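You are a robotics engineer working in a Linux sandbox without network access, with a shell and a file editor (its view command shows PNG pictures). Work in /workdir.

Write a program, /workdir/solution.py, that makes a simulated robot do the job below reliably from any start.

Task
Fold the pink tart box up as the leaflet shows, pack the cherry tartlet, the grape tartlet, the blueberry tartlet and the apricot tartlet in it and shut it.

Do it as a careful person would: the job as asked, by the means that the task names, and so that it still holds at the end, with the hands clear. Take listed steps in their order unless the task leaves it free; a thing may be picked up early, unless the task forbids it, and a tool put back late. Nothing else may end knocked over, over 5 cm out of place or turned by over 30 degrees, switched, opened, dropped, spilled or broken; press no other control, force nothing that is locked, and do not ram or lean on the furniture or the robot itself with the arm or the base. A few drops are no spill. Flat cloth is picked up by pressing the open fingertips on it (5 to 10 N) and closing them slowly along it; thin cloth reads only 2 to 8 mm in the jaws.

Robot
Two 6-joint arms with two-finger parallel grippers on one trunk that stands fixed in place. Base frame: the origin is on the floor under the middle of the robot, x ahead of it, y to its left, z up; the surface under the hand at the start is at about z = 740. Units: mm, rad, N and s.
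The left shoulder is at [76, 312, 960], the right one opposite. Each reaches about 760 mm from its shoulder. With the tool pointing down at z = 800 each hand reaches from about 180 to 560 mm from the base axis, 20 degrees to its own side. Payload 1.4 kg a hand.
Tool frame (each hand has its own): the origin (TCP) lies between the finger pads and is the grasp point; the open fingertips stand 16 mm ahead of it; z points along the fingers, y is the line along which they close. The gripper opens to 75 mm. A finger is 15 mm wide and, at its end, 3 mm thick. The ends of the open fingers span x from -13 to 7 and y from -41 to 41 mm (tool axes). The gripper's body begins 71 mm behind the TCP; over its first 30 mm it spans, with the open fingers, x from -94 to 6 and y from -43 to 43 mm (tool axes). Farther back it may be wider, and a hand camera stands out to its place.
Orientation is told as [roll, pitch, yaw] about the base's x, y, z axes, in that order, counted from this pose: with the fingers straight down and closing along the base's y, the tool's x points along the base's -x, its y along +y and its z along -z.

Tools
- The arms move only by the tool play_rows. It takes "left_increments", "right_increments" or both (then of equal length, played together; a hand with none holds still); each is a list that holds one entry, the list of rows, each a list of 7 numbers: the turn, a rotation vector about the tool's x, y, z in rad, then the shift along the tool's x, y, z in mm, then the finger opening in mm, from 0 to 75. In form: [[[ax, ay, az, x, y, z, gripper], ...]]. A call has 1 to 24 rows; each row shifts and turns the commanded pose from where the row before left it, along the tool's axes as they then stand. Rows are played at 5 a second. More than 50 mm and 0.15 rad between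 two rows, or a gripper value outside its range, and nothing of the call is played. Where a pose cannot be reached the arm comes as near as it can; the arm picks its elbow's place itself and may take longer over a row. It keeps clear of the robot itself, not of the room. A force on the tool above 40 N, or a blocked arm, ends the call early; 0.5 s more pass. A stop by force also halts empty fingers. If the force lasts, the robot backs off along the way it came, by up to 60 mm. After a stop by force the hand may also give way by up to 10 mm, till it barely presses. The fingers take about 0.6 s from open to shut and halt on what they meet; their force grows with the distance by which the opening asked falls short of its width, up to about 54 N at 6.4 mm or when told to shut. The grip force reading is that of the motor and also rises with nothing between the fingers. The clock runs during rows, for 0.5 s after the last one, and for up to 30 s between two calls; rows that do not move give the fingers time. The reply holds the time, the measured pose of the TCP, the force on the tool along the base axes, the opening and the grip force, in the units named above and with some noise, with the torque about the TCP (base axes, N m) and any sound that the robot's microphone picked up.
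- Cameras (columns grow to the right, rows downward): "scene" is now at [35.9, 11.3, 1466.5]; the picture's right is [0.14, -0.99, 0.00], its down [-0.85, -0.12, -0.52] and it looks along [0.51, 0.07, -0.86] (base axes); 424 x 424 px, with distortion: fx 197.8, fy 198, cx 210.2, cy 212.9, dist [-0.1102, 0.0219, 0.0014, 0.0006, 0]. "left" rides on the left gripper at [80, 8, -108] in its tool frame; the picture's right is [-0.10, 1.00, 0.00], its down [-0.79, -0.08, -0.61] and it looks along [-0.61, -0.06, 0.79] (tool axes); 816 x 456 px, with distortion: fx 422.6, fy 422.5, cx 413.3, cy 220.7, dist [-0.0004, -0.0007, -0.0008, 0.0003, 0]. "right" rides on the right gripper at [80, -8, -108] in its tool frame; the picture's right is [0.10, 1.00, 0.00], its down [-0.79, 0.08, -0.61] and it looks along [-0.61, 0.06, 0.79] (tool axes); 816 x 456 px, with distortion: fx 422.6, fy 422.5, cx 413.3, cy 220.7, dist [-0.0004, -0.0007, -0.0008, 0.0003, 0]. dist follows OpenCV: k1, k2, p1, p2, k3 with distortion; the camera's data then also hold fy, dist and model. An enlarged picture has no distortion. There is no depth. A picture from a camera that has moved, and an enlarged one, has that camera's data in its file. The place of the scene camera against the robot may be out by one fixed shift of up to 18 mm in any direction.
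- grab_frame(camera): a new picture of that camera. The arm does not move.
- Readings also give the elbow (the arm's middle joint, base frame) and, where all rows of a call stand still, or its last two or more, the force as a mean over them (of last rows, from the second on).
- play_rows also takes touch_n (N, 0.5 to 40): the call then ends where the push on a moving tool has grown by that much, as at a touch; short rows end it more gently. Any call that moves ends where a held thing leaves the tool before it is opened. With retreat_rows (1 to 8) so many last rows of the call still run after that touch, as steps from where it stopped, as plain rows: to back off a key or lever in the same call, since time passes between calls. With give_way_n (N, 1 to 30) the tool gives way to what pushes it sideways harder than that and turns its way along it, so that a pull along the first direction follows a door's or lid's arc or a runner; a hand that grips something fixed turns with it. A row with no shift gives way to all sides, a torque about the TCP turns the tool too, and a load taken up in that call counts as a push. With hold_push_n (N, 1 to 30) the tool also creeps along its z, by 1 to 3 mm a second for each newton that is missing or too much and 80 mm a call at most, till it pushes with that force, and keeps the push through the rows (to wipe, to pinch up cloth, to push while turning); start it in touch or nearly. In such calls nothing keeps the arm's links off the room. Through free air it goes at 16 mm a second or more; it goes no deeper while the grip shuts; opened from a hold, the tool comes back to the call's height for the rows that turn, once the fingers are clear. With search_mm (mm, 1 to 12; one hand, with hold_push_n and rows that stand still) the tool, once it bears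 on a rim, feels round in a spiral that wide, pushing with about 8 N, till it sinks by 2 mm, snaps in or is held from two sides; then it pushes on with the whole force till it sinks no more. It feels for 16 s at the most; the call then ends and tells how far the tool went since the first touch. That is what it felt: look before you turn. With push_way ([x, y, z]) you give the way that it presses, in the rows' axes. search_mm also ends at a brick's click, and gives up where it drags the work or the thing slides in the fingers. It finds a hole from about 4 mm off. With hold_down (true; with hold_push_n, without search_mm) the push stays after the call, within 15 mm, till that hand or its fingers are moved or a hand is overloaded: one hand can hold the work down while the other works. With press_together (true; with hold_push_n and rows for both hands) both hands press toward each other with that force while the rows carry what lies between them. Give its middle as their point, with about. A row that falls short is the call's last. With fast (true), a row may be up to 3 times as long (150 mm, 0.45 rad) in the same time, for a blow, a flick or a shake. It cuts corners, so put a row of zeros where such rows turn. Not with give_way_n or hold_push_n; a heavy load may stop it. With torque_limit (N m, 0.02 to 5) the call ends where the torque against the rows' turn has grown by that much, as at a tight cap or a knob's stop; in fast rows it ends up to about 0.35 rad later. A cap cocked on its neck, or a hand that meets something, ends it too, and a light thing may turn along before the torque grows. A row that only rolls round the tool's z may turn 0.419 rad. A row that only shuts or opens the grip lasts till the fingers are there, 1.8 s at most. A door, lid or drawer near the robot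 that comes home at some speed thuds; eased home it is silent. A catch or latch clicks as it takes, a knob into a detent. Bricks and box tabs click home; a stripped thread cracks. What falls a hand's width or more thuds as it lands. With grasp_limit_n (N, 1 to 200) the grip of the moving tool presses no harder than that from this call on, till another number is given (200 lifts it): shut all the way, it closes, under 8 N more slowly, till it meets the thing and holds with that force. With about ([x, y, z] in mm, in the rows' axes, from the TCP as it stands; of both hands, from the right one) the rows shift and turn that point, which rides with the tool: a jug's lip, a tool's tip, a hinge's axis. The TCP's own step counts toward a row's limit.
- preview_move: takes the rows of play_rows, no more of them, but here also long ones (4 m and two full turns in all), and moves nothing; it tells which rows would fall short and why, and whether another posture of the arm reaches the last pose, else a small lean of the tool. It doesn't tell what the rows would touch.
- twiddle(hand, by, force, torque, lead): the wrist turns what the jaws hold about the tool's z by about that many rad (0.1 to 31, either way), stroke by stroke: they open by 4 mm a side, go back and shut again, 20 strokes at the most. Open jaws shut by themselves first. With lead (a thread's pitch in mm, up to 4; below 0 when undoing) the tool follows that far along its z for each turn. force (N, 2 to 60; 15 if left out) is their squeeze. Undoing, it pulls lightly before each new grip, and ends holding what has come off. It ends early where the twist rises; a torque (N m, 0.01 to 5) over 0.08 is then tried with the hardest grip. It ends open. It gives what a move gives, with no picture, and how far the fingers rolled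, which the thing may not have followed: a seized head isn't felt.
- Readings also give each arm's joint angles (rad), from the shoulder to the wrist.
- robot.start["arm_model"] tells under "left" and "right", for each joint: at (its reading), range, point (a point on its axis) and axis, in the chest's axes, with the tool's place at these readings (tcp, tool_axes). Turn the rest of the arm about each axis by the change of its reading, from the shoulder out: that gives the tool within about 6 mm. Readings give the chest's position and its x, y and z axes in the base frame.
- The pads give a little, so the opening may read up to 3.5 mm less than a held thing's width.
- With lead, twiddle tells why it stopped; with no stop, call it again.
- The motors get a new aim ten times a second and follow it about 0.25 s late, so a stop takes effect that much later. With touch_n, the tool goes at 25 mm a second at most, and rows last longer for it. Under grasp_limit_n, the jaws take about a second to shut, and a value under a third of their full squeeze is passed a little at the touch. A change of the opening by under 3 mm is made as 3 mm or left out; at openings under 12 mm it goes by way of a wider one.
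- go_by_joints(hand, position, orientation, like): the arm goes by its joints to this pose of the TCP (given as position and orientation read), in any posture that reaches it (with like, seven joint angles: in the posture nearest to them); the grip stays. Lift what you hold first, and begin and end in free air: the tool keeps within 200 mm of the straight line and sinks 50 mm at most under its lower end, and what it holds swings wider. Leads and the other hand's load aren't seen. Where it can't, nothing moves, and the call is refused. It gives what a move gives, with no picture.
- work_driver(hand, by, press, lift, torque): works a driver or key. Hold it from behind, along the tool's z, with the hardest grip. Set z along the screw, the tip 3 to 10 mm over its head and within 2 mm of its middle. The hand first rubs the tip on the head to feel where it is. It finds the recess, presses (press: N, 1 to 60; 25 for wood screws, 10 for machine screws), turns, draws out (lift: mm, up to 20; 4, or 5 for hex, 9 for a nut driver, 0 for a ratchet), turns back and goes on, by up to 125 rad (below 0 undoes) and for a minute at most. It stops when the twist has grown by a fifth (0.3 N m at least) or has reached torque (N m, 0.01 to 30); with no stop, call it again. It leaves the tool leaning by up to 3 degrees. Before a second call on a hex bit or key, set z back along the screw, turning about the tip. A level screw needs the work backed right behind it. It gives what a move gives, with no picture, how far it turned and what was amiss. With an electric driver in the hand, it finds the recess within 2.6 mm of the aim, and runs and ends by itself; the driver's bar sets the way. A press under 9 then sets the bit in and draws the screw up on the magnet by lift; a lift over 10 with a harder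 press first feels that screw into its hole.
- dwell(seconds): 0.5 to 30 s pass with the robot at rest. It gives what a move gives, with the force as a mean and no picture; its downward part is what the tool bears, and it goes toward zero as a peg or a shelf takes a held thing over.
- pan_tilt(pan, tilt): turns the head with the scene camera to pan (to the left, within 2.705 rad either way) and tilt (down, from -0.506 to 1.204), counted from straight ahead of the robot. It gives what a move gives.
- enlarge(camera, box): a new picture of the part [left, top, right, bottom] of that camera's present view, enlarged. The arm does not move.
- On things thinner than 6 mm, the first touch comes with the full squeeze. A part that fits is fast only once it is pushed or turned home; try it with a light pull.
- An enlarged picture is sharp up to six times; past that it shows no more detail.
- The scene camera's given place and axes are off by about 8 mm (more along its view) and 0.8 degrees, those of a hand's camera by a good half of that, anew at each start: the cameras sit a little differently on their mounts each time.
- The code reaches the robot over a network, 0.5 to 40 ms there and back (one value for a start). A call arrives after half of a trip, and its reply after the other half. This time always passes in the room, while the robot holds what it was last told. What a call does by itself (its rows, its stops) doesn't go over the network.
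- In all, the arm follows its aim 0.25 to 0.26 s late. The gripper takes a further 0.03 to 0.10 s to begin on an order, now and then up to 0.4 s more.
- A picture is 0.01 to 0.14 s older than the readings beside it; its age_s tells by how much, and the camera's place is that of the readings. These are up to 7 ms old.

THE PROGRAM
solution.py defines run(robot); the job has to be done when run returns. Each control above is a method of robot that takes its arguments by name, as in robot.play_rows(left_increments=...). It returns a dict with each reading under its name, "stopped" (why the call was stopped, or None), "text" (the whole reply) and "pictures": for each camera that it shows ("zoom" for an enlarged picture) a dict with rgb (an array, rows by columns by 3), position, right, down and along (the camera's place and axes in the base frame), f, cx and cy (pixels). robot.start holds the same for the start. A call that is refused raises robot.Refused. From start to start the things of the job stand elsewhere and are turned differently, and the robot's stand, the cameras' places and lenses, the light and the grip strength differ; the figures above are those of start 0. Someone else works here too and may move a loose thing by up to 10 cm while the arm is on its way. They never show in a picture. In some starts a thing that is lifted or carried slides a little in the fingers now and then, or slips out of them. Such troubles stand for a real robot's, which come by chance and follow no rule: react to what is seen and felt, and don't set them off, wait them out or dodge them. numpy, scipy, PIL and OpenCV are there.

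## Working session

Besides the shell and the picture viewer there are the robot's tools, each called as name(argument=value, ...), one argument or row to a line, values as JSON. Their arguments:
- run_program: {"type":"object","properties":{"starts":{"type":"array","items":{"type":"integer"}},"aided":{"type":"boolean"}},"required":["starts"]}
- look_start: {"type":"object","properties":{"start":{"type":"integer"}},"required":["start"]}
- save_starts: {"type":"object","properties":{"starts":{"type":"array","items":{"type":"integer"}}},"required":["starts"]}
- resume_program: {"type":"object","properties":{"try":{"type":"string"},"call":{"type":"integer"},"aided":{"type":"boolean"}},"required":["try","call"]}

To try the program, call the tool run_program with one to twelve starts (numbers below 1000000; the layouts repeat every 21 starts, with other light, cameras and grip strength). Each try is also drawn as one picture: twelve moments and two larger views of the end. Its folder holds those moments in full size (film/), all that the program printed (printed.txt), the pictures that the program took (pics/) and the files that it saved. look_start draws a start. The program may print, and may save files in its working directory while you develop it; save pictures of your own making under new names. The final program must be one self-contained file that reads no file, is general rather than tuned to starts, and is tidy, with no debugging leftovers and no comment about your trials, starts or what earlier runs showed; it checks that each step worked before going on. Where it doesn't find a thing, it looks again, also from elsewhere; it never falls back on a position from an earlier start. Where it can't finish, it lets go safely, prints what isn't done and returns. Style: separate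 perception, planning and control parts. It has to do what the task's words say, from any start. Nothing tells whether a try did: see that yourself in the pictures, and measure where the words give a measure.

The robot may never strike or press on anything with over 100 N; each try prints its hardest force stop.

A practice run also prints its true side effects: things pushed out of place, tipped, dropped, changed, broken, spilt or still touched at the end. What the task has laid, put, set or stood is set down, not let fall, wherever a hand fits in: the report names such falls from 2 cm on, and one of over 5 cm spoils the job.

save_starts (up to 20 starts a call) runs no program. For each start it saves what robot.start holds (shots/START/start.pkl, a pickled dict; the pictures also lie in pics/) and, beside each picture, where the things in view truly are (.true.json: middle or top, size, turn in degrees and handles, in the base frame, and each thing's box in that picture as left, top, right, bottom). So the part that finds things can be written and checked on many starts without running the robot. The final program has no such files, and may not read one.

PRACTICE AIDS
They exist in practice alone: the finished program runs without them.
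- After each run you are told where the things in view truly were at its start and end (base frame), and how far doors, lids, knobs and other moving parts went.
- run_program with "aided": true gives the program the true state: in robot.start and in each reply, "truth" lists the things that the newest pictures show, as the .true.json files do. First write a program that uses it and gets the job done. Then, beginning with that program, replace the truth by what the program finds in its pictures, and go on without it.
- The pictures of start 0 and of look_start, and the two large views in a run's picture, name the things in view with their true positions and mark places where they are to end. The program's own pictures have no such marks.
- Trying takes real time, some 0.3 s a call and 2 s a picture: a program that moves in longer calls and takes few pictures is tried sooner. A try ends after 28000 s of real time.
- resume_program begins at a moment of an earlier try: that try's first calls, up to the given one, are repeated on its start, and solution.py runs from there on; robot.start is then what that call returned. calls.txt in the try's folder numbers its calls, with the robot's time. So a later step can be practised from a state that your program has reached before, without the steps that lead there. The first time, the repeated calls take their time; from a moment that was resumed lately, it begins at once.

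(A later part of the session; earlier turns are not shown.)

```bash
cd /workdir && wc -l src/*.py dev/*.py && cat src/b_perception.py
```

```text
   224 src/a_geometry.py
   557 src/b_perception.py
   310 src/c_planning.py
   307 src/d_control.py
   586 src/e_job.py
    26 dev/an1.py
    39 dev/an2.py
    38 dev/blk.py
    14 dev/brief.py
    16 dev/coll.py
   122 dev/dbg.py
    53 dev/dry.py
    59 dev/e.py
    24 dev/ev.py
    60 dev/fing.py
    68 dev/flat.py
    44 dev/kin.py
    75 dev/lib0.py
    22 dev/looks.py
    61 dev/marg.py
    22 dev/mont.py
    23 dev/pin.py
    14 dev/reach.py
     9 dev/sheet.py
     9 dev/tarts.py
    25 dev/util.py
  2807 total


# ======================================================================================
# Perception
# ======================================================================================

class Camera:
    """A picture with its lens.  The pose's axes are right, down and along."""

    def __init__(self, picture):
        self.rgb = np.asarray(picture["rgb"])
        self.focal = vec(picture["f"], picture.get("fy") or picture["f"])
        self.centre = vec(picture["cx"], picture["cy"])
        dist = picture.get("dist")
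        self.dist = np.zeros(5) if dist is None else vec(*dist)
        self.given = pose(axes(picture["along"], picture["right"]), picture["position"])
        self.pose = self.given

    def project(self, points):
        local = (points - self.pose[:3, 3]) @ self.pose[:3, :3]
        depth = np.maximum(local[..., 2], 1.0)
        x, y = local[..., 0] / depth, local[..., 1] / depth
        k1, k2, p1, p2, k3 = self.dist
        r2 = np.minimum(x * x + y * y, 4.0)
        gain = 1 + r2 * (k1 + r2 * (k2 + r2 * k3))
        bent = np.stack([x * gain + 2 * p1 * x * y + p2 * (r2 + 2 * x * x),
                         y * gain + p1 * (r2 + 2 * y * y) + 2 * p2 * x * y], -1)
        return bent * self.focal + self.centre

    def slopes(self, points):
        """Pixels per mm of each point's motion along x, y and z."""
        at = self.project(points)
        return np.stack([self.project(points + 0.1 * axis) - at for axis in np.eye(3)], -1) / 0.1

    def shows(self, pixels, border=3):
        height, width = self.rgb.shape[:2]
        return ((pixels > border) & (pixels < vec(width, height) - 1 - border)).all(-1)


def sample(image, pixels, order=1):
    return map_coordinates(image, [pixels[..., 1], pixels[..., 0]], order=order, mode="nearest")


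def image_normals(slopes, tangents, outward):
    along = unit(np.einsum("nij,nj->ni", slopes, tangents))
    normals = along[:, ::-1] * [1, -1]
    return normals * np.sign((normals * np.einsum("nij,nj->ni", slopes, outward)).sum(1))[:, None]


def find_drops(image, pixels, normals, reach, blocked=None):
    """Along each normal, within its reach: where the image falls most steeply, and by how much."""
    steps = np.arange(-np.ceil(reach.max()) - 1.5, np.ceil(reach.max()) + 1.6, 0.5)
    lines = pixels[:, None] + normals[:, None] * steps[:, None]
    beside = 1.5 * normals[:, None, ::-1] * [1, -1]
    profile = (sample(image, lines - beside) + sample(image, lines) + sample(image, lines + beside)) / 3
    drops, steps = profile[:, :-4] - profile[:, 4:], steps[2:-2]
    if blocked is not None:
        drops = drops * (1 - sample(blocked, lines[:, 2:-2], 0))
    favour = np.clip(1 - 0.5 * (steps / (reach[:, None] + 0.5)) ** 2, 0, 1) * (np.abs(steps) <= reach[:, None])
    best = np.clip((drops * favour).argmax(1), 1, len(steps) - 2)
    before, peak, after = (drops[np.arange(len(best)), best + k] for k in (-1, 0, 1))
    shift = np.clip(0.5 * (before - after) / np.minimum(before - 2 * peak + after, -1e-6), -1, 1)
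    return steps[best] + 0.5 * shift, np.where(peak >= np.maximum(before, after), peak, 0.0)


def points_along(a, b, spacing, inset=1.5):
    length = np.linalg.norm(b - a)
    count = int((length - 2 * inset) / spacing + 0.6)
    shares = (inset + (np.arange(count) + 0.5) / max(count, 1) * (length - 2 * inset)) / length
    return a + shares[:, None] * (b - a)


def make_edge_points():
    """Points on the blank's cut edges and creases: place, direction, panel, edge, kind."""
    edges = []
    for number, panel in enumerate(PANELS.values()):
        edges += [(number, a, b, False) for a, b in panel.cuts]
        if panel.parent:
            ends = [panel.pivot[:2] + panel.axis[:2] * ((end - panel.pivot[:2]) @ panel.axis[:2]) for end in panel.outline[[0, -1]]]
            edges.append((number, *ends, True))
    rows = np.array([(*point, CARD / 2, *unit(b - a), 0, number, edge, crease)
                     for edge, (number, a, b, crease) in enumerate(edges) for point in points_along(a, b, 5.0)])
    return rows[:, :3], rows[:, 3:6], rows[:, 6].astype(int), rows[:, 7].astype(int), rows[:, 8] > 0


def make_bounds():
    """The planes that enclose each panel: outward normal, distance, and whether the card is pink there."""
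    bounds = []
    for panel in PANELS.values():
        planes = [(0, 0, -1, 0, 1), (0, 0, 1, CARD, 1)]
        middles = np.array([(a + b) / 2 for a, b in panel.cuts]).reshape(-1, 2)
        planes += [(*normal, 0, limit, not (np.abs(middles @ normal - limit) < 0.5).any()) for normal, limit in zip(panel.normals, panel.limits)]
        bounds.append(planes + planes[:1] * (10 - len(planes)))
    bounds = np.array(bounds, np.float32)
    return bounds[..., :3], bounds[..., 3], bounds[..., 4] > 0


EDGE_AT, EDGE_ALONG, EDGE_PANEL, EDGE_ID, EDGE_IS_CREASE = make_edge_points()
BOUND_NORMAL, BOUND_LIMIT, BOUND_IS_PINK = make_bounds()
MOVED_BY = np.array([[hinge in lineage(name) for hinge in HINGES] for name in PANELS])


def moved_by(creases):
    """Which panels these creases move."""
    return MOVED_BY[:, [HINGES.index(crease) for crease in creases]].any(1)


def first_hits(placed, eye, points):
    """Along the sight lines to points: the panel met first, how far before the point, and whether it is pink there."""
    normals = np.einsum("pij,pbj->pbi", placed[:, :3, :3], BOUND_NORMAL).astype(np.float32)
    room = (BOUND_LIMIT - np.einsum("pbi,pi->pb", normals, eye - placed[:, :3, 3])).astype(np.float32)[..., None]
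    rates = normals @ unit(points - eye).T.astype(np.float32) + np.float32(1e-9)
    entries = np.where(rates < 0, room / rates, 0)
    entry = entries.max(1)
    entry[(entry > np.where(rates > 0, room / rates, np.inf).min(1)) | (entry <= 0)] = np.inf
    panel, line = entry.argmin(0), np.arange(len(points))
    pink = BOUND_IS_PINK[panel, entries[panel, :, line].argmax(1)] & np.isfinite(entry[panel, line])
    return panel, np.linalg.norm(points - eye, axis=1) - entry[panel, line], pink


def visible_edges(poses, camera, wanted):
    """Of the wanted edge points, those at which pink meets something else: index, place, direction, and the way out of the pink."""
    placed, eye = np.array(list(poses.values())), camera.pose[:3, 3]
    index, side = np.repeat(np.flatnonzero(wanted), 2), np.tile([[1.0], [-1.0]], (wanted.sum(), 1))
    frames, crease = placed[EDGE_PANEL[index]], EDGE_IS_CREASE[index, None]
    points = np.einsum("nij,nj->ni", frames[:, :3, :3], EDGE_AT[index]) + frames[:, :3, 3]
    along = np.einsum("nij,nj->ni", frames[:, :3, :3], EDGE_ALONG[index])
    across = unit(cross(along, points - eye))
    points += side * CARD / 2 * np.where(crease, across, frames[:, :3, 2])
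    depth = (points - eye) @ camera.pose[:3, 2]
    shown = camera.shows(camera.project(points)) & (depth > 30)
    index, points, along, across, crease, depth = (values[shown] for values in (index, points, along, across, crease, depth))
    wide = np.maximum(1.6 * depth[:, None] / camera.focal[0], np.where(crease, 1.8, 1.0))
    near = np.where(crease, wide, 0.3)
    panel, before, pink = (values.reshape(4, -1) for values in
                           first_hits(placed, eye, np.vstack([points + way * across for way in (-wide, -near, near, wide)])))
    hidden = (before > np.where(crease.T, 6, 2.5)) & (panel != EDGE_PANEL[index])
    usable = (pink[0] == pink[1]) & (pink[1] != pink[2]) & (pink[2] == pink[3]) & ~hidden[1:3].any(0)
    return index[usable], points[usable], along[usable], (across * np.where(pink[0], 1, -1)[:, None])[usable]


def outlines(poses, names=PANELS):
    """The corners of each panel."""
    return [apply(poses[name], [(*corner, z) for corner in PANELS[name].outline for z in (0, CARD)]) for name in names]


def finger_edges(opening):
    """Points, directions and outward normals of the fingers' outline as their own camera sees it."""
    pieces = [((6.5, 2.36, 13.3), (6.5, 6.37, -9.3), 8, EY), ((6.5, 6.97, -12.3), (6.5, 23.56, -52), 10, EY),
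              ((6.5, 0.9, 14.26), (6.5, 2.1, 14.26), 3, EZ)]
    if opening > 50:
        pieces += [((-8.68, 0, 12.26), (-19.25, 0, 0.1), 5, -EY), ((-20.25, 0, -1.9), (-42.23, 0, -35), 8, -EY)]
    rows = [np.r_[(point + EY * opening / 2) * side, np.subtract(b, a) * side, outward * side]
            for side in (vec(1, 1, 1), vec(1, -1, 1)) for a, b, count, outward in pieces
            for point in np.linspace(a, b, count)]
    return np.split(np.array(rows), 3, axis=1)


def pinkness(rgb):
    """An image in which the card's faces are bright, and its cut edges, the table and the robot are dark."""
    return cv2.GaussianBlur(rgb.astype(np.float32) @ np.float32([1, -2, 1]), (0, 0), 0.8)


def card_odds(image, blocked):
    """From -1 where the pinkness speaks against card to 1 where it speaks for it; 0 where the robot is in the way."""
    return np.clip((image - 20) / 12, -1, 1) * (1 - blocked)


def robot_shapes(tool, joints, opening):
    """Convex pieces that enclose one arm, as (corners, padding)."""
    def block(xs, ys, zs):
        return apply(tool, [(x, y, z) for x in xs for y in ys for z in zs])

    shapes = [(block((-94, 6), (-48, 48), (-101, -60)), 3), (apply(tool, [(-44, 0, -95), (-44, 0, -175)]), 35),
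              (apply(tool, [(-20, 0, -125), (80, 0, -120)]), 14), (apply(tool, [(80, 0, -110)]), 24),
              (joints[4:6], 50), (joints[3:5], 55), (joints[2:4], 50), (joints[1:3], 55)]
    for s in (1, -1):
        finger = [(7, 0, 15), (-8, 0, 15), (7, 3, 15), (-8, 3, 15), (7, 0, -62), (7, 27, -62), (-70, 0, -62), (-70, 27, -62)]
        shapes.append((apply(tool, (finger + EY * opening / 2) * [1, s, 1]), 2))
    return shapes


BALL = np.vstack([np.eye(3), -np.eye(3), unit(np.indices((2, 2, 2)).reshape(3, -1).T - 0.5)])


def paint_shapes(camera, shapes):
    mask = np.zeros(camera.rgb.shape[:2], np.uint8)
    for corners, padding in shapes:
        cloud = (corners[:, None] + padding * BALL).reshape(-1, 3) if padding else corners
        depth = (cloud - camera.pose[:3, 3]) @ camera.pose[:3, 2]
        if (depth > 15).sum() >= 3:
            pixels = np.clip(camera.project(cloud[depth > 15]), -8000, 8000).astype(np.int32)
            cv2.fillConvexPoly(mask, cv2.convexHull(pixels), 1)
    return mask


def top_pixels(camera, corner, size, scale, height=TABLE):
    """Where a level grid lies in the picture: its rows run along x from the corner, its columns along y."""
    grid = np.indices((size[0] // scale, size[1] // scale)).transpose(1, 2, 0) * scale + corner
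    return camera.project(np.dstack([grid, np.full(grid.shape[:2], height)])).astype(np.float32)


def top_view(camera, pixels):
    return cv2.remap(camera.rgb, pixels[..., 0], pixels[..., 1], cv2.INTER_LINEAR).astype(np.float32)


def find_box(camera, blocked, near, angles, yaws):
    """Place and turn of the box on the table, and how well a pink patch there has its shape (up to 1).

    The shape is the one that the box would show near a place, with its creases at these angles.
    """
    corner, scale, half, eye = vec(-250, -1000), 4, 95, camera.pose[:3, 3]
    pixels = top_pixels(camera, corner, (1300, 2000), scale)
    view = (sample(card_odds(pinkness(camera.rgb), blocked), pixels) * camera.shows(pixels)).astype(np.float32)
    found = []
    for yaw in yaws:
        shape = np.zeros((2 * half + 1, 2 * half + 1), np.float32)
        for corners in outlines(fold(pose(turn(EZ * yaw), (*near, TABLE)), angles)):
            shadow = eye + (corners - eye) * (TABLE - eye[2]) / (corners[:, 2:] - eye[2])
            cv2.fillConvexPoly(shape, cv2.convexHull(np.round((shadow[:, :2] - near) / scale + half).astype(np.int32)[:, ::-1]), 1)
        ring = cv2.dilate(shape, np.ones((13, 13))) - shape
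        _, score, _, (column, row) = cv2.minMaxLoc(cv2.matchTemplate(view, shape / shape.sum() - ring / ring.sum(), cv2.TM_CCORR))
        found.append((score / 2, *(corner + scale * (vec(row, column) + half)), yaw))
    score, *place = max(found)
    return place, score


OUTLINE_DEPTH = 4.0
FILLINGS = vec((0.82, 0.18, 1.0), (0.02, 0.78, 0.48), (0.18, 0.0, 1.0), (0.28, 0.93, 0.1))
FILLING_SPREADS = vec((0.17, 0.1, 0.3), (0.08, 0.12, 0.15), (0.1, 0.13, 0.3), (0.1, 0.17, 0.06))


def find_tartlets(camera, blocked, middle, span):
    """For each kind of tartlet that shows within a span of a place: where the middle of its rim is.

    A tartlet is a ring of crust; its kind is told by the redness, yellowness and roughness of what fills it.
    """
    scale, height, corner = 2, TABLE + BOARD + TART_HEIGHT - OUTLINE_DEPTH, middle[:2] - span
    pixels = top_pixels(camera, corner, (2 * span, 2 * span), scale, height)
    red, green, blue = np.log(top_view(camera, pixels) + 12).transpose(2, 0, 1)
    shown = (camera.shows(pixels) & (sample(blocked, pixels, 0) == 0)).astype(np.float32)
    x, y = scale * (np.indices((37, 37)) - 18)
    radius, sector = np.hypot(x, y), np.floor(np.arctan2(y, x) / (np.pi / 4)) % 8

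    def mean(image, where):
        return cv2.filter2D(image, -1, (where / where.sum()).astype(np.float32))

    crust = np.clip(red - blue, 0, 1.1)
    rims = np.array([mean(crust, (sector == k) & (abs(radius - 23.5) < 2.5)) for k in range(8)])
    around = np.array([mean(np.maximum(crust, 0.8 * (1 - shown)), (sector == k) & (abs(radius - 33) < 2.5)) for k in range(8)])
    roundness = np.sort(rims - around, 0)[3:6].mean(0) - np.maximum(0.7 - np.sort(rims, 0)[1], 0) - (mean(shown, radius < 24) < 0.8)
    roughness = np.abs(green - cv2.GaussianBlur(green, (0, 0), 2))
    filling = np.dstack([mean(image, radius < 15) for image in (red - green, green - blue, 2 * roughness)])
    scores = np.array([np.minimum(roundness, 0.2 + 0.3 * roundness) - 0.04 * np.linalg.norm((filling - usual) / spread, axis=2)
                       for usual, spread in zip(FILLINGS, FILLING_SPREADS)])
    found, grid = {}, corner + scale * np.indices(roundness.shape).transpose(1, 2, 0)
    while scores.max() > 0.06:
        kind, row, column = np.unravel_index(scores.argmax(), scores.shape)
        place, share = fit_tartlet(camera, blocked, vec(*grid[row, column], height), vec(10, 10, 6))
        if share > 0.45:
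            found[TARTLETS[kind]], scores[kind] = place + EZ * OUTLINE_DEPTH, -1
        scores[:, np.linalg.norm(grid - grid[row, column], axis=2) < (45 if share > 0.45 else 12)] = -1
    return found


def fit_tartlet(camera, blocked, guess, doubt):
    """The middle of a tartlet's rim from its outline, and the share of that outline that fits."""
< truncated lines 296-301 >
...in (12, 9, 6, 4, 3, 3):
        points = place + TART_RADIUS * outward
        pixels = camera.project(points)
        wall_shows = (unit(camera.pose[:3, 3] - points) * (outward - TART_TAPER * EZ)).sum(1) > 0
        seen = camera.shows(pixels) & (sample(blocked, pixels, 0) == 0) & ~wall_shows
        if seen.sum() < 15:
            return place, 0.0
        slopes = camera.slopes(points[seen])
        normals = image_normals(slopes, cross(EZ, outward[seen]), outward[seen])
        pull = np.einsum("ni,nij->nj", normals, slopes)
        size = np.linalg.norm(pull, axis=1)
        miss, drop = find_drops(image, pixels[seen], normals, reach * np.linalg.norm(pull[:, :2], axis=1), blocked)
        pull, miss, step = pull / size[:, None], miss / size, np.zeros(3)
        for _ in range(4):
            weights = (drop > 6) * 0.5 / (1 + ((miss - pull @ step) / max(2, reach / 2)) ** 2) ** 2
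            step = np.linalg.solve(np.diag(doubt ** -2.0) + pull.T @ (pull * weights[:, None]),
                                   pull.T @ (weights * miss) - (place - guess) / doubt ** 2)
        place, share = place + step, ((drop > 6) & (np.abs(miss - pull @ step) < 1.6)).mean()
    return place, share


WOBBLE = vec(0.0015, 0.0015, 0.002, 0.003, 0.003, 0.003)
WOBBLE_REACH = 0.8


class Tracker:
    """Kalman filter over the arms' and cameras' errors and the box's place and crease angles."""

    def __init__(self, chains):
        self.chains = chains
        spreads = {"head": [12] * 3 + [0.012] * 3, "box": [20, 20, 0.1, 0.0005, 0.0005, 0.05], "creases": [0.002] * len(HINGES)}
        for hand in HANDS:
            spreads.update({(hand, "joints"): [0.03] * 6, (hand, "wobble"): WOBBLE,
                            (hand, "base"): [8, 8, 5, 0.015, 0.015, 0.002], (hand, "mount"): [4] * 3 + [0.007] * 3})
        ends = np.cumsum([len(spread) for spread in spreads.values()])
        self.part = {key: np.arange(end - len(spread), end) for (key, spread), end in zip(spreads.items(), ends)}
        self.cov = np.diag(np.concatenate(list(spreads.values())) ** 2)
        self.x = np.zeros(len(self.cov))
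        self.x[self.part["box"][2]] = TABLE
        self.seen_at = {hand: np.zeros(6) for hand in HANDS}

    def get(self, *key):
        return self.x[self.part[key if len(key) > 1 else key[0]]]

    # ---- what is believed ----

    def box(self):
        values = self.get("box")
        return pose(turn(EZ * values[5]) @ turn([*values[3:5], 0]), values[:3])

    def angles(self):
        return dict(zip(HINGES, self.get("creases")))

    def panels(self):
        return fold(self.box(), self.angles())

    def arm_errors(self, hand, q):
        """The arm's true base pose, and what to add to its joint readings near posture q."""
        base = self.get(hand, "base")
        lasting = np.exp(-np.linalg.norm(q - self.seen_at[hand]) / WOBBLE_REACH)
        return (pose(position=base[:3]) @ turn_about(self.chains[hand].points[0], base[3:]),
                self.get(hand, "joints") + lasting * self.get(hand, "wobble"))

    def links(self, hand, q):
        base, offsets = self.arm_errors(hand, q)
        tool, points, directions = self.chains[hand].links(q + offsets)
        return base @ tool, apply(base, points), directions @ base[:3, :3].T

    def solve(self, hand, goal, near):
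        """Joint readings at which the tool truly stands at a pose, and the miss."""
        base, offsets = self.arm_errors(hand, near)
        q, miss = self.chains[hand].solve(np.linalg.inv(base) @ goal, near + offsets)
        return q - self.arm_errors(hand, q - offsets)[1], miss

    def mount(self, hand):
        s = 1 if hand == "left" else -1
        error = self.get(hand, "mount")
        return pose(turn(error[3:]) @ axes((-0.609, -0.06 * s, 0.791), (-0.097 * s, 0.995, 0)), vec(80, 8 * s, -108) + error[:3])

    def place(self, camera, source, q=None):
        """Set a camera's pose to the believed one; return the filter's entries that move it, and their twists."""
        if source == "head":
            error = self.get("head")
            camera.pose = pose(position=error[:3]) @ turn_about(camera.given[:3, 3], error[3:]) @ camera.given
            return self.part["head"], rigid_twists(camera.pose[:3, 3])
        tool, points, directions = self.links(source, q)
        camera.pose = tool @ self.mount(source)
        joints = hinge_twist(points, directions)
        return (np.concatenate([self.part[source, key] for key in ("joints", "wobble", "base", "mount")]),
                np.vstack([joints, joints, rigid_twists(points[0]), rigid_twists(camera.pose[:3, 3], tool[:3, :3])]))

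    # ---- what has been done ----

    def reset(self, index, value, spread):
        self.x[index] = value
        self.cov[index, :] = self.cov[:, index] = 0
        self.cov[index, index] = np.square(spread)

    def expect(self, crease, angle, spread):
        self.reset(self.part["creases"][HINGES.index(crease)], angle, spread)

    def box_may_move(self, shift, twist, by=(0, 0, 0)):
        index = self.part["box"][[0, 1, 5]]
        self.x[index] += by
        self.cov[index, index] += np.square([shift, shift, twist])

    def arm_moved(self, hand, q):
        lasting = np.exp(-np.linalg.norm(q - self.seen_at[hand]) / WOBBLE_REACH) * 0.9
        index = self.part[hand, "wobble"]
        self.x[index] *= lasting
        self.cov[index, :] *= lasting
        self.cov[:, index] *= lasting
        self.cov[index, index] += (1 - lasting ** 2) * WOBBLE ** 2
        self.seen_at[hand] = q.copy()

    # ---- what is seen ----

    def update(self, measure, reaches):
        """Iterated, robust update.  measure(reach, cov) gives rows of (jacobian, miss, spread, weight)."""
        prior, information = self.x.copy(), np.linalg.inv(self.cov)
        total = information
        for reach in reaches:
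            jacobian, miss, spread, weight = measure(reach)
            step = np.zeros_like(prior)
            for scale in (max(1.0, reach / 2), max(1.0, reach / 4), max(1.0, reach / 8)):
                left = (miss - jacobian @ step) / spread
                weights = weight / (spread * scale) ** 2 / (1 + (left / (1.5 * scale)) ** 2) ** 2
                total = information + jacobian.T @ (jacobian * weights[:, None])
                step = np.linalg.solve(total, jacobian.T @ (weights * miss) - information @ (self.x - prior))
            self.x = self.x + step
        self.cov = np.linalg.inv(total)
        self.cov = (self.cov + self.cov.T) / 2
        return np.abs(miss - jacobian @ step) < 2.5 * spread

    def see_fingers(self, camera, hand, opening):
        """Find how the hand's camera sits from the outline of its own fingers."""
        darkness = -cv2.GaussianBlur(camera.rgb.astype(np.float32).mean(2), (0, 0), 0.7)
        points, along, outward = finger_edges(opening)

        def measure(reach):
            camera.pose = self.mount(hand)
            slopes = camera.slopes(points)
            normals = image_normals(slopes, along, outward)
            miss, drop = find_drops(darkness, camera.project(points), normals, np.full(len(points), reach))
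            pull = np.einsum("ni,nij->nj", normals, slopes)
            jacobian = np.zeros((len(points), len(self.x)))
            jacobian[:, self.part[hand, "mount"]] = -np.hstack([pull, cross(points, pull)]) @ rigid_twists(camera.pose[:3, 3]).T
            return jacobian, miss, np.full(len(points), 0.5), 0.5 * (drop > 15)

        return self.update(measure, (35, 25, 15, 8, 4, 2, 2)).mean()

    def edges_in_view(self, camera, poses, blocked, panels):
        """Of the chosen panels' edge points that the camera sees: index, place, pixel, normal, slopes and depth."""
        index, points, along, outward = visible_edges(poses, camera, panels[EDGE_PANEL])
        pixels = camera.project(points)
        keep = sample(blocked, pixels, 0) == 0
        slopes, depth = camera.slopes(points[keep]), (points[keep] - camera.pose[:3, 3]) @ camera.pose[:3, 2]
        return index[keep], points[keep], pixels[keep], image_normals(slopes, along[keep], outward[keep]), slopes, depth

    def choose(self, camera, blocked, candidates):
        """Of several settings of some creases, the one whose area and edges the picture bears out best."""
        image, moved, scores = pinkness(camera.rgb), moved_by(candidates[0]), []
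        names, poses = np.array(list(PANELS)), self.panels()
        scale = np.linalg.norm(np.vstack(outlines(poses, names[moved])).mean(0) - camera.pose[:3, 3]) / camera.focal[0]
        odds = card_odds(image, blocked | paint_shapes(camera, [(corners, 0) for corners in outlines(poses, names[~moved])]))
        for candidate in candidates:
            poses = fold(self.box(), {**self.angles(), **candidate})
            area = odds[paint_shapes(camera, [(corners, 0) for corners in outlines(poses, names[moved])]) > 0].sum() * scale ** 2
            index, _, pixels, normals, _, depth = self.edges_in_view(camera, poses, blocked, moved)
            drop = find_drops(image, pixels, normals, 0.8 + 0.9 * camera.focal[0] / depth, blocked)[1] if len(index) else depth
            scores.append(area / 25 + (np.clip(drop / 18, 0, 1) - 0.4).sum())
        self.last_scores = np.array(scores)
        return candidates[int(np.argmax(scores))]

    def see_box(self, camera, source, q, blocked, ignore=()):
        """Fit the box's edges in a picture.  Returns the share and number of the edge points in view that fit."""
        image = pinkness(camera.rgb)
        doubt = self.cov.copy()
        last = {}

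        def measure(reach):
            entries, twists = self.place(camera, source, q)
            poses = self.panels()
            index, points, pixels, normals, slopes, depth = self.edges_in_view(camera, poses, blocked, ~moved_by(ignore))
            jacobian = np.zeros((len(index), len(self.x)))
            if len(index) == 0:
                last.update(index=index, found=np.zeros(0, bool), pixels=pixels, normals=pixels, miss=depth)
                return jacobian, depth, depth, depth
            pull = np.einsum("ni,nij->nj", normals, slopes)
            lines = np.hstack([pull, cross(points, pull)])
            creases = np.array([hinge_twist(apply(poses[name], PANELS[name].pivot), poses[name][:3, :3] @ PANELS[name].axis)
                                for name in HINGES])
            jacobian[:, entries] = -lines @ twists.T
            jacobian[:, self.part["box"]] = lines @ rigid_twists(poses["base"][:3, 3]).T
            jacobian[:, self.part["creases"]] = lines @ creases.T * MOVED_BY[EDGE_PANEL[index]]
            spread = np.hypot(0.4, np.where(EDGE_IS_CREASE[index], 0.6, 0.25) * camera.focal[0] / depth)
            unsure = np.sqrt(np.einsum("ni,ij,nj->n", jacobian, doubt, jacobian))
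            miss, drop = find_drops(image, pixels, normals, np.minimum(3 * unsure + 3 * spread, reach + spread), blocked)
            found = drop > 6
            crowd = np.bincount(EDGE_ID[index], found)[EDGE_ID[index]]
            last.update(index=index, found=found, pixels=pixels, normals=normals, miss=miss)
            return jacobian, miss, spread, found / (1 + crowd / 4)

        fits = self.update(measure, (70, 45, 30, 20, 12, 7, 4, 2, 2)) & last["found"]
        self.place(camera, source, q)
        self.last_fit = dict(last, fits=fits)
        return fits.sum() / max(len(fits), 1), fits.sum()


class Eyes:
    """Takes the pictures and keeps the tracker up to date with them."""

    def __init__(self, robot, arms, tracker):
        self.robot, self.arms, self.tracker = robot, arms, tracker
        self.wide = None

    def turn_head(self, point):
        self.robot.pan_tilt(pan=float(np.arctan2(point[1], point[0])), tilt=1.05)

    def wide_view(self):
        self.wide = Camera(self.robot.grab_frame(camera="scene")["pictures"]["scene"])
        self.tracker.place(self.wide, "head")
        return self.wide

    def see_blank(self):
        """Find the flat blank anew.  Returns whether it was found."""
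        camera = self.wide_view()
        place, score = find_box(camera, self.robot_mask(camera, "head"), (400, -150), {}, np.radians(np.arange(-180, 180, 4)))
        if score < 0.45:
            return False
        self.tracker.reset(self.tracker.part["box"][[0, 1, 5]], place, [15, 15, 0.05])
        self.look_from_head((0, -70, 0), 300)
        return self.look_from_head((0, 20, 0))[0] > 0.5

    def zoom(self, point, radius):
        """The head's enlarged view of what lies within a radius of a point."""
        half = max(36, radius * self.wide.focal[0] / ((point - self.wide.pose[:3, 3]) @ self.wide.pose[:3, 2]))
        middle = np.clip(self.wide.project(point), half, len(self.wide.rgb) - 1 - half)
        box = [int(v) for v in (*(middle - half), *(middle + half))]
        camera = Camera(self.robot.enlarge(camera="scene", box=box)["pictures"]["zoom"])
        self.tracker.place(camera, "head")
        return camera

    def hand_view(self, hand):
        camera = Camera(self.robot.grab_frame(camera=hand)["pictures"][hand])
        self.tracker.arm_moved(hand, self.arms[hand].q)
        self.tracker.place(camera, hand, self.arms[hand].q)
        return camera

    def robot_mask(self, camera, source):
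        shapes = []
        for hand, arm in self.arms.items():
            own = robot_shapes(*self.tracker.links(hand, arm.q)[:2], arm.opening)
            shapes += own if hand != source else own[:1] + own[-2:]
        return paint_shapes(camera, shapes)

    def fit(self, camera, source, candidates=()):
        """Update the box from a picture.  Candidates are possible settings of creases whose angles are open."""
        tracker, q = self.tracker, None if source == "head" else self.arms[source].q
        blocked = self.robot_mask(camera, source)
        if candidates:
            doubt = tracker.cov.copy()
            tracker.see_box(camera, source, q, blocked, ignore=candidates[0])
            tracker.cov = doubt
            for crease, angle in tracker.choose(camera, blocked, candidates).items():
                tracker.expect(crease, angle, 0.04)
        return tracker.see_box(camera, source, q, blocked)

    def look(self, hand, candidates=()):
        return self.fit(self.hand_view(hand), hand, candidates)

    def look_from_head(self, point=(0, 0, 0), radius=190, candidates=()):
        return self.fit(self.zoom(apply(self.tracker.box(), point), radius), "head", candidates)

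    def see_tartlets(self, middle, span, with_box=False):
        camera = self.hand_view("left")
        if with_box:
            self.fit(camera, "left")
        return find_tartlets(camera, self.robot_mask(camera, "left"), middle, span)

    def check_mount(self, hand):
        camera = self.hand_view(hand)
        self.tracker.see_fingers(camera, hand, self.arms[hand].opening)
        self.tracker.place(camera, hand, self.arms[hand].q)
        return self.fit(camera, hand)
```

```bash
cd /workdir && cat src/a_geometry.py && cat dev/ev.py dev/looks.py && cat tmp/ed.py
```

```text
"""Fold the pink tart box, pack the four tartlets in it and shut it.

Units are mm, rad, N and s.  Box axes: x across the box (away from the robot), y towards its
front wall, z up from the table.  Panels are described as they lie in the flat blank.
"""
import contextlib
import re

import cv2
import numpy as np
from scipy.ndimage import map_coordinates
from scipy.spatial.transform import Rotation

# ======================================================================================
# Geometry
# ======================================================================================

TABLE = 740.0
EX, EY, EZ = np.eye(3)
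HANDS = ("left", "right")
POINTING_DOWN = np.diag([-1.0, 1.0, -1.0])


class Failed(Exception):
    """A step could not be done."""


def vec(*values):
    return np.array(values, float)


def unit(v):
    v = np.asarray(v, float)
    return v / np.maximum(np.linalg.norm(v, axis=-1, keepdims=True), 1e-12)


def cross(a, b):
    return a[..., [1, 2, 0]] * b[..., [2, 0, 1]] - a[..., [2, 0, 1]] * b[..., [1, 2, 0]]


def turn(v):
    """Rotation matrix of a rotation vector."""
    return cv2.Rodrigues(np.asarray(v, float))[0]


def turn_of(matrix):
    """Rotation vector of a rotation matrix."""
    return Rotation.from_matrix(matrix).as_rotvec()


def pose(rotation=np.eye(3), position=(0, 0, 0)):
    matrix = np.eye(4)
    matrix[:3, :3], matrix[:3, 3] = rotation, position
    return matrix


def turn_about(point, v):
    rotation = turn(v)
    return pose(rotation, point - rotation @ point)


def apply(matrix, points):
    return np.asarray(points, float) @ matrix[:3, :3].T + matrix[:3, 3]


def axes(z, x):
    """Rotation with the given z axis and its x axis as near to x as can be."""
    z = unit(z)
    x = unit(np.asarray(x, float) - z * np.dot(x, z))
    return np.stack([x, cross(z, x), z], 1)


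def blend(a, b, share):
    """The pose that lies that share of the way from a to b."""
    rotation = a[:3, :3] @ turn(share * turn_of(a[:3, :3].T @ b[:3, :3]))
    return pose(rotation, a[:3, 3] + share * (b[:3, 3] - a[:3, 3]))


def hinge_twist(point, axis):
    """Motion (shift of the origin, turn) made by a unit turn about an axis through a point."""
    return np.concatenate([cross(point, axis), axis], -1)


def rigid_twists(point, frame=np.eye(3)):
    """Six twists: shifts along the frame's axes, then turns about them through the point."""
    return np.vstack([np.hstack([frame.T, np.zeros((3, 3))]), hinge_twist(point[None], frame.T)])


# ======================================================================================
# The box
# ======================================================================================

CARD = 3.0
HALF_WIDTH, HALF_LENGTH, HEIGHT = 81.5, 86.5, 49.0


class Panel:
    """One stiff piece of the blank.  Its outline starts and ends on the crease it hangs from."""

    def __init__(self, name, parent, pivot, axis, outline, creases=()):
        self.name, self.parent = name, parent
        self.pivot, self.axis = vec(*pivot, CARD / 2), vec(*axis, 0)
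        self.outline = np.array(outline, float)
        self.cuts = [(a, b) for i, (a, b) in enumerate(zip(self.outline, self.outline[1:])) if i not in creases]
        hull = cv2.convexHull(self.outline.astype(np.float32))[:, 0].astype(float)
        self.middle = hull.mean(0)
        normals = unit(np.roll(hull, -1, 0) - hull)[:, ::-1] * [1, -1]
        self.normals = normals * np.sign(((hull - self.middle) * normals).sum(1))[:, None]
        self.limits = (hull * self.normals).sum(1)

    def outside(self, points):
        """How far points of the blank's plane lie outside the panel (below 0 within it)."""
        return (points[..., :2] @ self.normals.T - self.limits).max(-1)


def make_panels():
    def mirrored(half):
        return half + [(-x, y) for x, y in half[::-1]]

    panels = [
        Panel("base", None, (0, 0), (0, 0), mirrored([(81.5, -86.5), (81.5, 86.5)]), range(3)),
        Panel("front", "base", (0, 86.5), (1, 0), mirrored([(81.5, 86.5), (82.9, 92), (82.9, 136.8)]), [0, 2, 4]),
        Panel("rim", "front", (0, 135.5), (1, 0), mirrored([(78.3, 135.5), (78.3, 142.5)]), range(3)),
        Panel("inner", "rim", (0, 142.5), (1, 0),
              mirrored([(78.3, 142.5), (75.8, 189.8), (62, 189.8), (60.5, 192.7), (29, 192.7), (27.5, 189.8)])),
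        Panel("back", "base", (0, -86.5), (-1, 0), mirrored([(81.7, -86.5), (81.7, -135.5)]), [1]),
        Panel("lid", "back", (0, -135.5), (-1, 0), mirrored([(77.7, -135.5), (77.7, -298.5)]), range(3)),
        Panel("flap", "lid", (0, -298.5), (-1, 0), mirrored([(72, -298.5), (61, -340)]))]
    for side, s in (("far", 1), ("near", -1)):
        def placed(points):
            return [(s * x, y) for x, y in points]

        panels += [
            Panel(f"{side} side", "base", (s * 81.5, 0), (0, -s),
                  placed([(81.5, 84), (130.3, 84), (130.3, -84), (81.5, -84)]), [0, 2]),
            Panel(f"{side} front ear", f"{side} side", (0, 83.5), (1, 0),
                  placed([(84.6, 83.5), (84.6, 143.6), (118, 143.6), (128.4, 123.6), (128.4, 83.5)])),
            Panel(f"{side} back ear", f"{side} side", (0, -83.5), (-1, 0),
                  placed([(85, -83.5), (85, -139.4), (119, -139.4), (128.7, -119.5), (128.7, -83.5)])),
            Panel(f"{side} wing", "lid", (s * 77, 0), (0, -s),
                  placed([(77.7, -142), (85, -144), (93, -150.5), (101, -159), (109, -171), (118.3, -186.5),
                          (118.3, -276.3), (77.7, -291.5)]))]
    return {panel.name: panel for panel in panels}


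PANELS = make_panels()
HINGES = [name for name in PANELS if name != "base"]

TARTLETS = ("cherry", "grape", "blueberry", "apricot")
TART_RADIUS, TART_HEIGHT, TART_TAPER, BOARD = 26.3, 19.0, 0.35, 12.0


def lineage(name):
    """The hinges that move a panel."""
    return [] if name == "base" else lineage(PANELS[name].parent) + [name]


def fold(base, angles):
    """For each panel the pose that takes it from the flat blank to where it is."""
    poses = {"base": base}
    for name in HINGES:
        panel = PANELS[name]
        poses[name] = poses[panel.parent] @ turn_about(panel.pivot, panel.axis * angles.get(name, 0.0))
    return poses


# ======================================================================================
# The arms
# ======================================================================================

TIP = vec(3, 0, 15)


class Chain:
    """Kinematics of one arm.  Poses are those of the TCP."""

    USED = [0, 1, 3, 4, 5, 6]

    def __init__(self, start, hand):
        model = start["arm_model"][hand]
        chest = vec(*start["chest position"])
        self.zero = vec(*model["at"])[self.USED]
        self.low, self.high = np.array(model["range"])[self.USED].T
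        self.points = np.array(model["point"])[self.USED] + chest
        self.axes = unit(np.array(model["axis"])[self.USED])
        self.tool = pose(axes(model["tool_axes"][2], model["tool_axes"][0]), model["tcp"] + chest)

    def links(self, q):
        """The tool's pose, and a point and the direction of each joint's axis."""
        moved, points, directions = np.eye(4), np.empty((6, 3)), np.empty((6, 3))
        for j in range(6):
            points[j], directions[j] = apply(moved, self.points[j]), moved[:3, :3] @ self.axes[j]
            moved = moved @ turn_about(self.points[j], self.axes[j] * (q[j] - self.zero[j]))
        return moved @ self.tool, points, directions

    def forward(self, q):
        return self.links(q)[0]

    def solve(self, goal, q):
        """Joint angles near q for a pose, and what is left of the miss (about mm)."""
        q = np.array(q, float)
        for _ in range(40):
            tool, points, directions = self.links(q)
            miss = np.r_[(goal[:3, 3] - tool[:3, 3]) / 200, turn_of(goal[:3, :3] @ tool[:3, :3].T)]
            if np.abs(miss).max() < 5e-5:
                break
            jacobian = np.vstack([cross(directions, tool[:3, 3] - points).T / 200, directions.T])
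            step = np.linalg.solve(jacobian.T @ jacobian + 1e-4 * np.eye(6), jacobian.T @ miss)
            q = q + step * min(1.0, 0.4 / np.abs(step).max())
        return q, 200 * np.linalg.norm(miss)

    def guess(self, goal):
        """A posture from which solve finds the usual, elbow-up solution."""
        dx, dy = goal[:2, 3] - self.points[0, :2]
        return vec(np.arctan2(dy, dx) * self.axes[0, 2], 0.8, 1.3, 0.6, 1.57, 0.0)

    def margin(self, q):
        """How far the nearest joint is from its end."""
        return min((q - self.low).min(), (self.high - q).min())

    def torques(self, q, force, point=TIP, moment=(0, 0, 0)):
        """Joint torques (N m) that make a point of the tool push with a force, and twist with a moment."""
        tool, points, directions = self.links(q)
        return cross(directions, apply(tool, point) - points) @ force / 1000 + directions @ moment
"""evaluate the saved looks: ev.py pattern [v]"""
exec(open('/workdir/dev/looks.py').read())
def ab(n): return ''.join(w[0] for w in n.split()).upper() if ' ' in n else n
def draw(T,cam):
    im=np.ascontiguousarray(cam.rgb.copy()); f=T.last_fit
    for p,ok in zip(f['pixels'],f['fits']): cv2.circle(im,tuple(np.round(p).astype(int)),2,(0,255,0) if ok else (0,0,255),-1)
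    return im
def one(f):
    d,cam,T,E=load(f); t0=time.time(); c=d['candidates']; tr=d['truth']
    for k in HINGES:
        if np.isfinite(tr[k]) and not (c and k in c[0]) and abs(np.degrees(T.angles()[k])-tr[k])>2: T.expect(k,np.radians(tr[k]),0.015)
    r=E.fit(cam,d['source'],c); b=T.get('box'); tb=d['box']; g=d['job'].get('gauge')
    e=b[[0,1,5]]-[*tb['centre'][:2],np.radians(tb['yaw']%360-180)]-(0 if g is None else g); e[2]=np.degrees(e[2])
    sc={k:(np.degrees(T.angles()[k]),tr[k]) for k in (c[0] if c else ())}
    return d,cam,T,r,e,sc,time.time()-t0
if __name__=='__main__':
    ims=[]; o=[]
    for f in sorted(glob.glob(f'/workdir/runs/{sys.argv[1]}.pkl')):
        d,cam,T,r,e,sc,dt=one(f); bad=any(abs(a-b)>4 for a,b in sc.values()) or np.abs(e).max()>4 or r[0]<0.6
        t=f"{f[-8:-4]}{d['source'][0]} {r[0]:.2f}/{r[1]}"+(f" e{e.round()}" if np.abs(e).max()>2.5 else '')+''.join(f" {ab(k)}={a:.0f}/{b:.0f}" for k,(a,b) in sc.items())
        o.append(('*' if bad else '')+t)
        if bad or len(sys.argv)>2: ims.append((t,draw(T,cam)))
    print(' | '.join(o),f'{dt:.1f}s')
    if ims: sheet(ims[:16],4,0.47)
"""offline access to the saved looks"""
import sys,runpy,pickle,glob,time,numpy as np,cv2,re
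src=''.join(open(f).read() for f in sorted(glob.glob('/workdir/src/[a-z]_*.py')))
exec(compile(src,'src','exec'))
np.set_printoptions(precision=2,suppress=True,linewidth=200)
class A: pass
def load(f):
    d=pickle.load(open(f,'rb')); cam=Camera.__new__(Camera); cam.__dict__.update(d['cam']); cam.rgb=cv2.imdecode(cam.rgb,1)
    ch={}; arms={}
    for h in HANDS:
        ch[h]=Chain.__new__(Chain); ch[h].__dict__.update(d['chains'][h]); arms[h]=A(); arms[h].__dict__.update(d['arms'][h])
    T=Tracker(ch); T.__dict__.update(d['T']); E=Eyes(None,arms,T); s=d['source']
    T.place(cam,s,None if s=='head' else arms[s].q)
    return d,cam,T,E
def sheet(ims,cols,sc,out='a'):
    o=[]
    for t,im in ims:
        w,h=int(816*sc),int(456*sc); k=min(w/im.shape[1],h/im.shape[0]); im=cv2.resize(im,None,fx=k,fy=k,interpolation=cv2.INTER_AREA)
        p=np.zeros((h,w,3),np.uint8); p[:im.shape[0],:im.shape[1]]=(im if im.ndim==3 else im[...,None])[:h,:w]
        cv2.putText(p,t,(3,12),0,0.42,(255,255,0),1); o.append(p)
    while len(o)%cols: o.append(o[0]*0)
    cv2.imwrite(f'/workdir/tmp/{out}.png',np.vstack([np.hstack(o[i:i+cols]) for i in range(0,len(o),cols)])[...,::-1])
def sub(path,a,b,n=1):
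    s=open(path).read(); assert s.count(a)>=1,(path,a); assert n==0 or s.count(a)==n,(path,a,s.count(a)); open(path,'w').write(s.replace(a,b))
def cut(path,a,b,new):
    """replace from the start of a up to the start of b"""
    s=open(path).read(); assert s.count(a)==1,(a,s.count(a)); i=s.index(a); j=s.index(b,i+len(a)) if b else len(s); open(path,'w').write(s[:i]+new+s[j:])
A='src/a_geometry.py'; B='src/b_perception.py'; C='src/c_planning.py'; D='src/d_control.py'; E='src/e_job.py'; P='dev/e.py'; G='dev/dbg.py'
```

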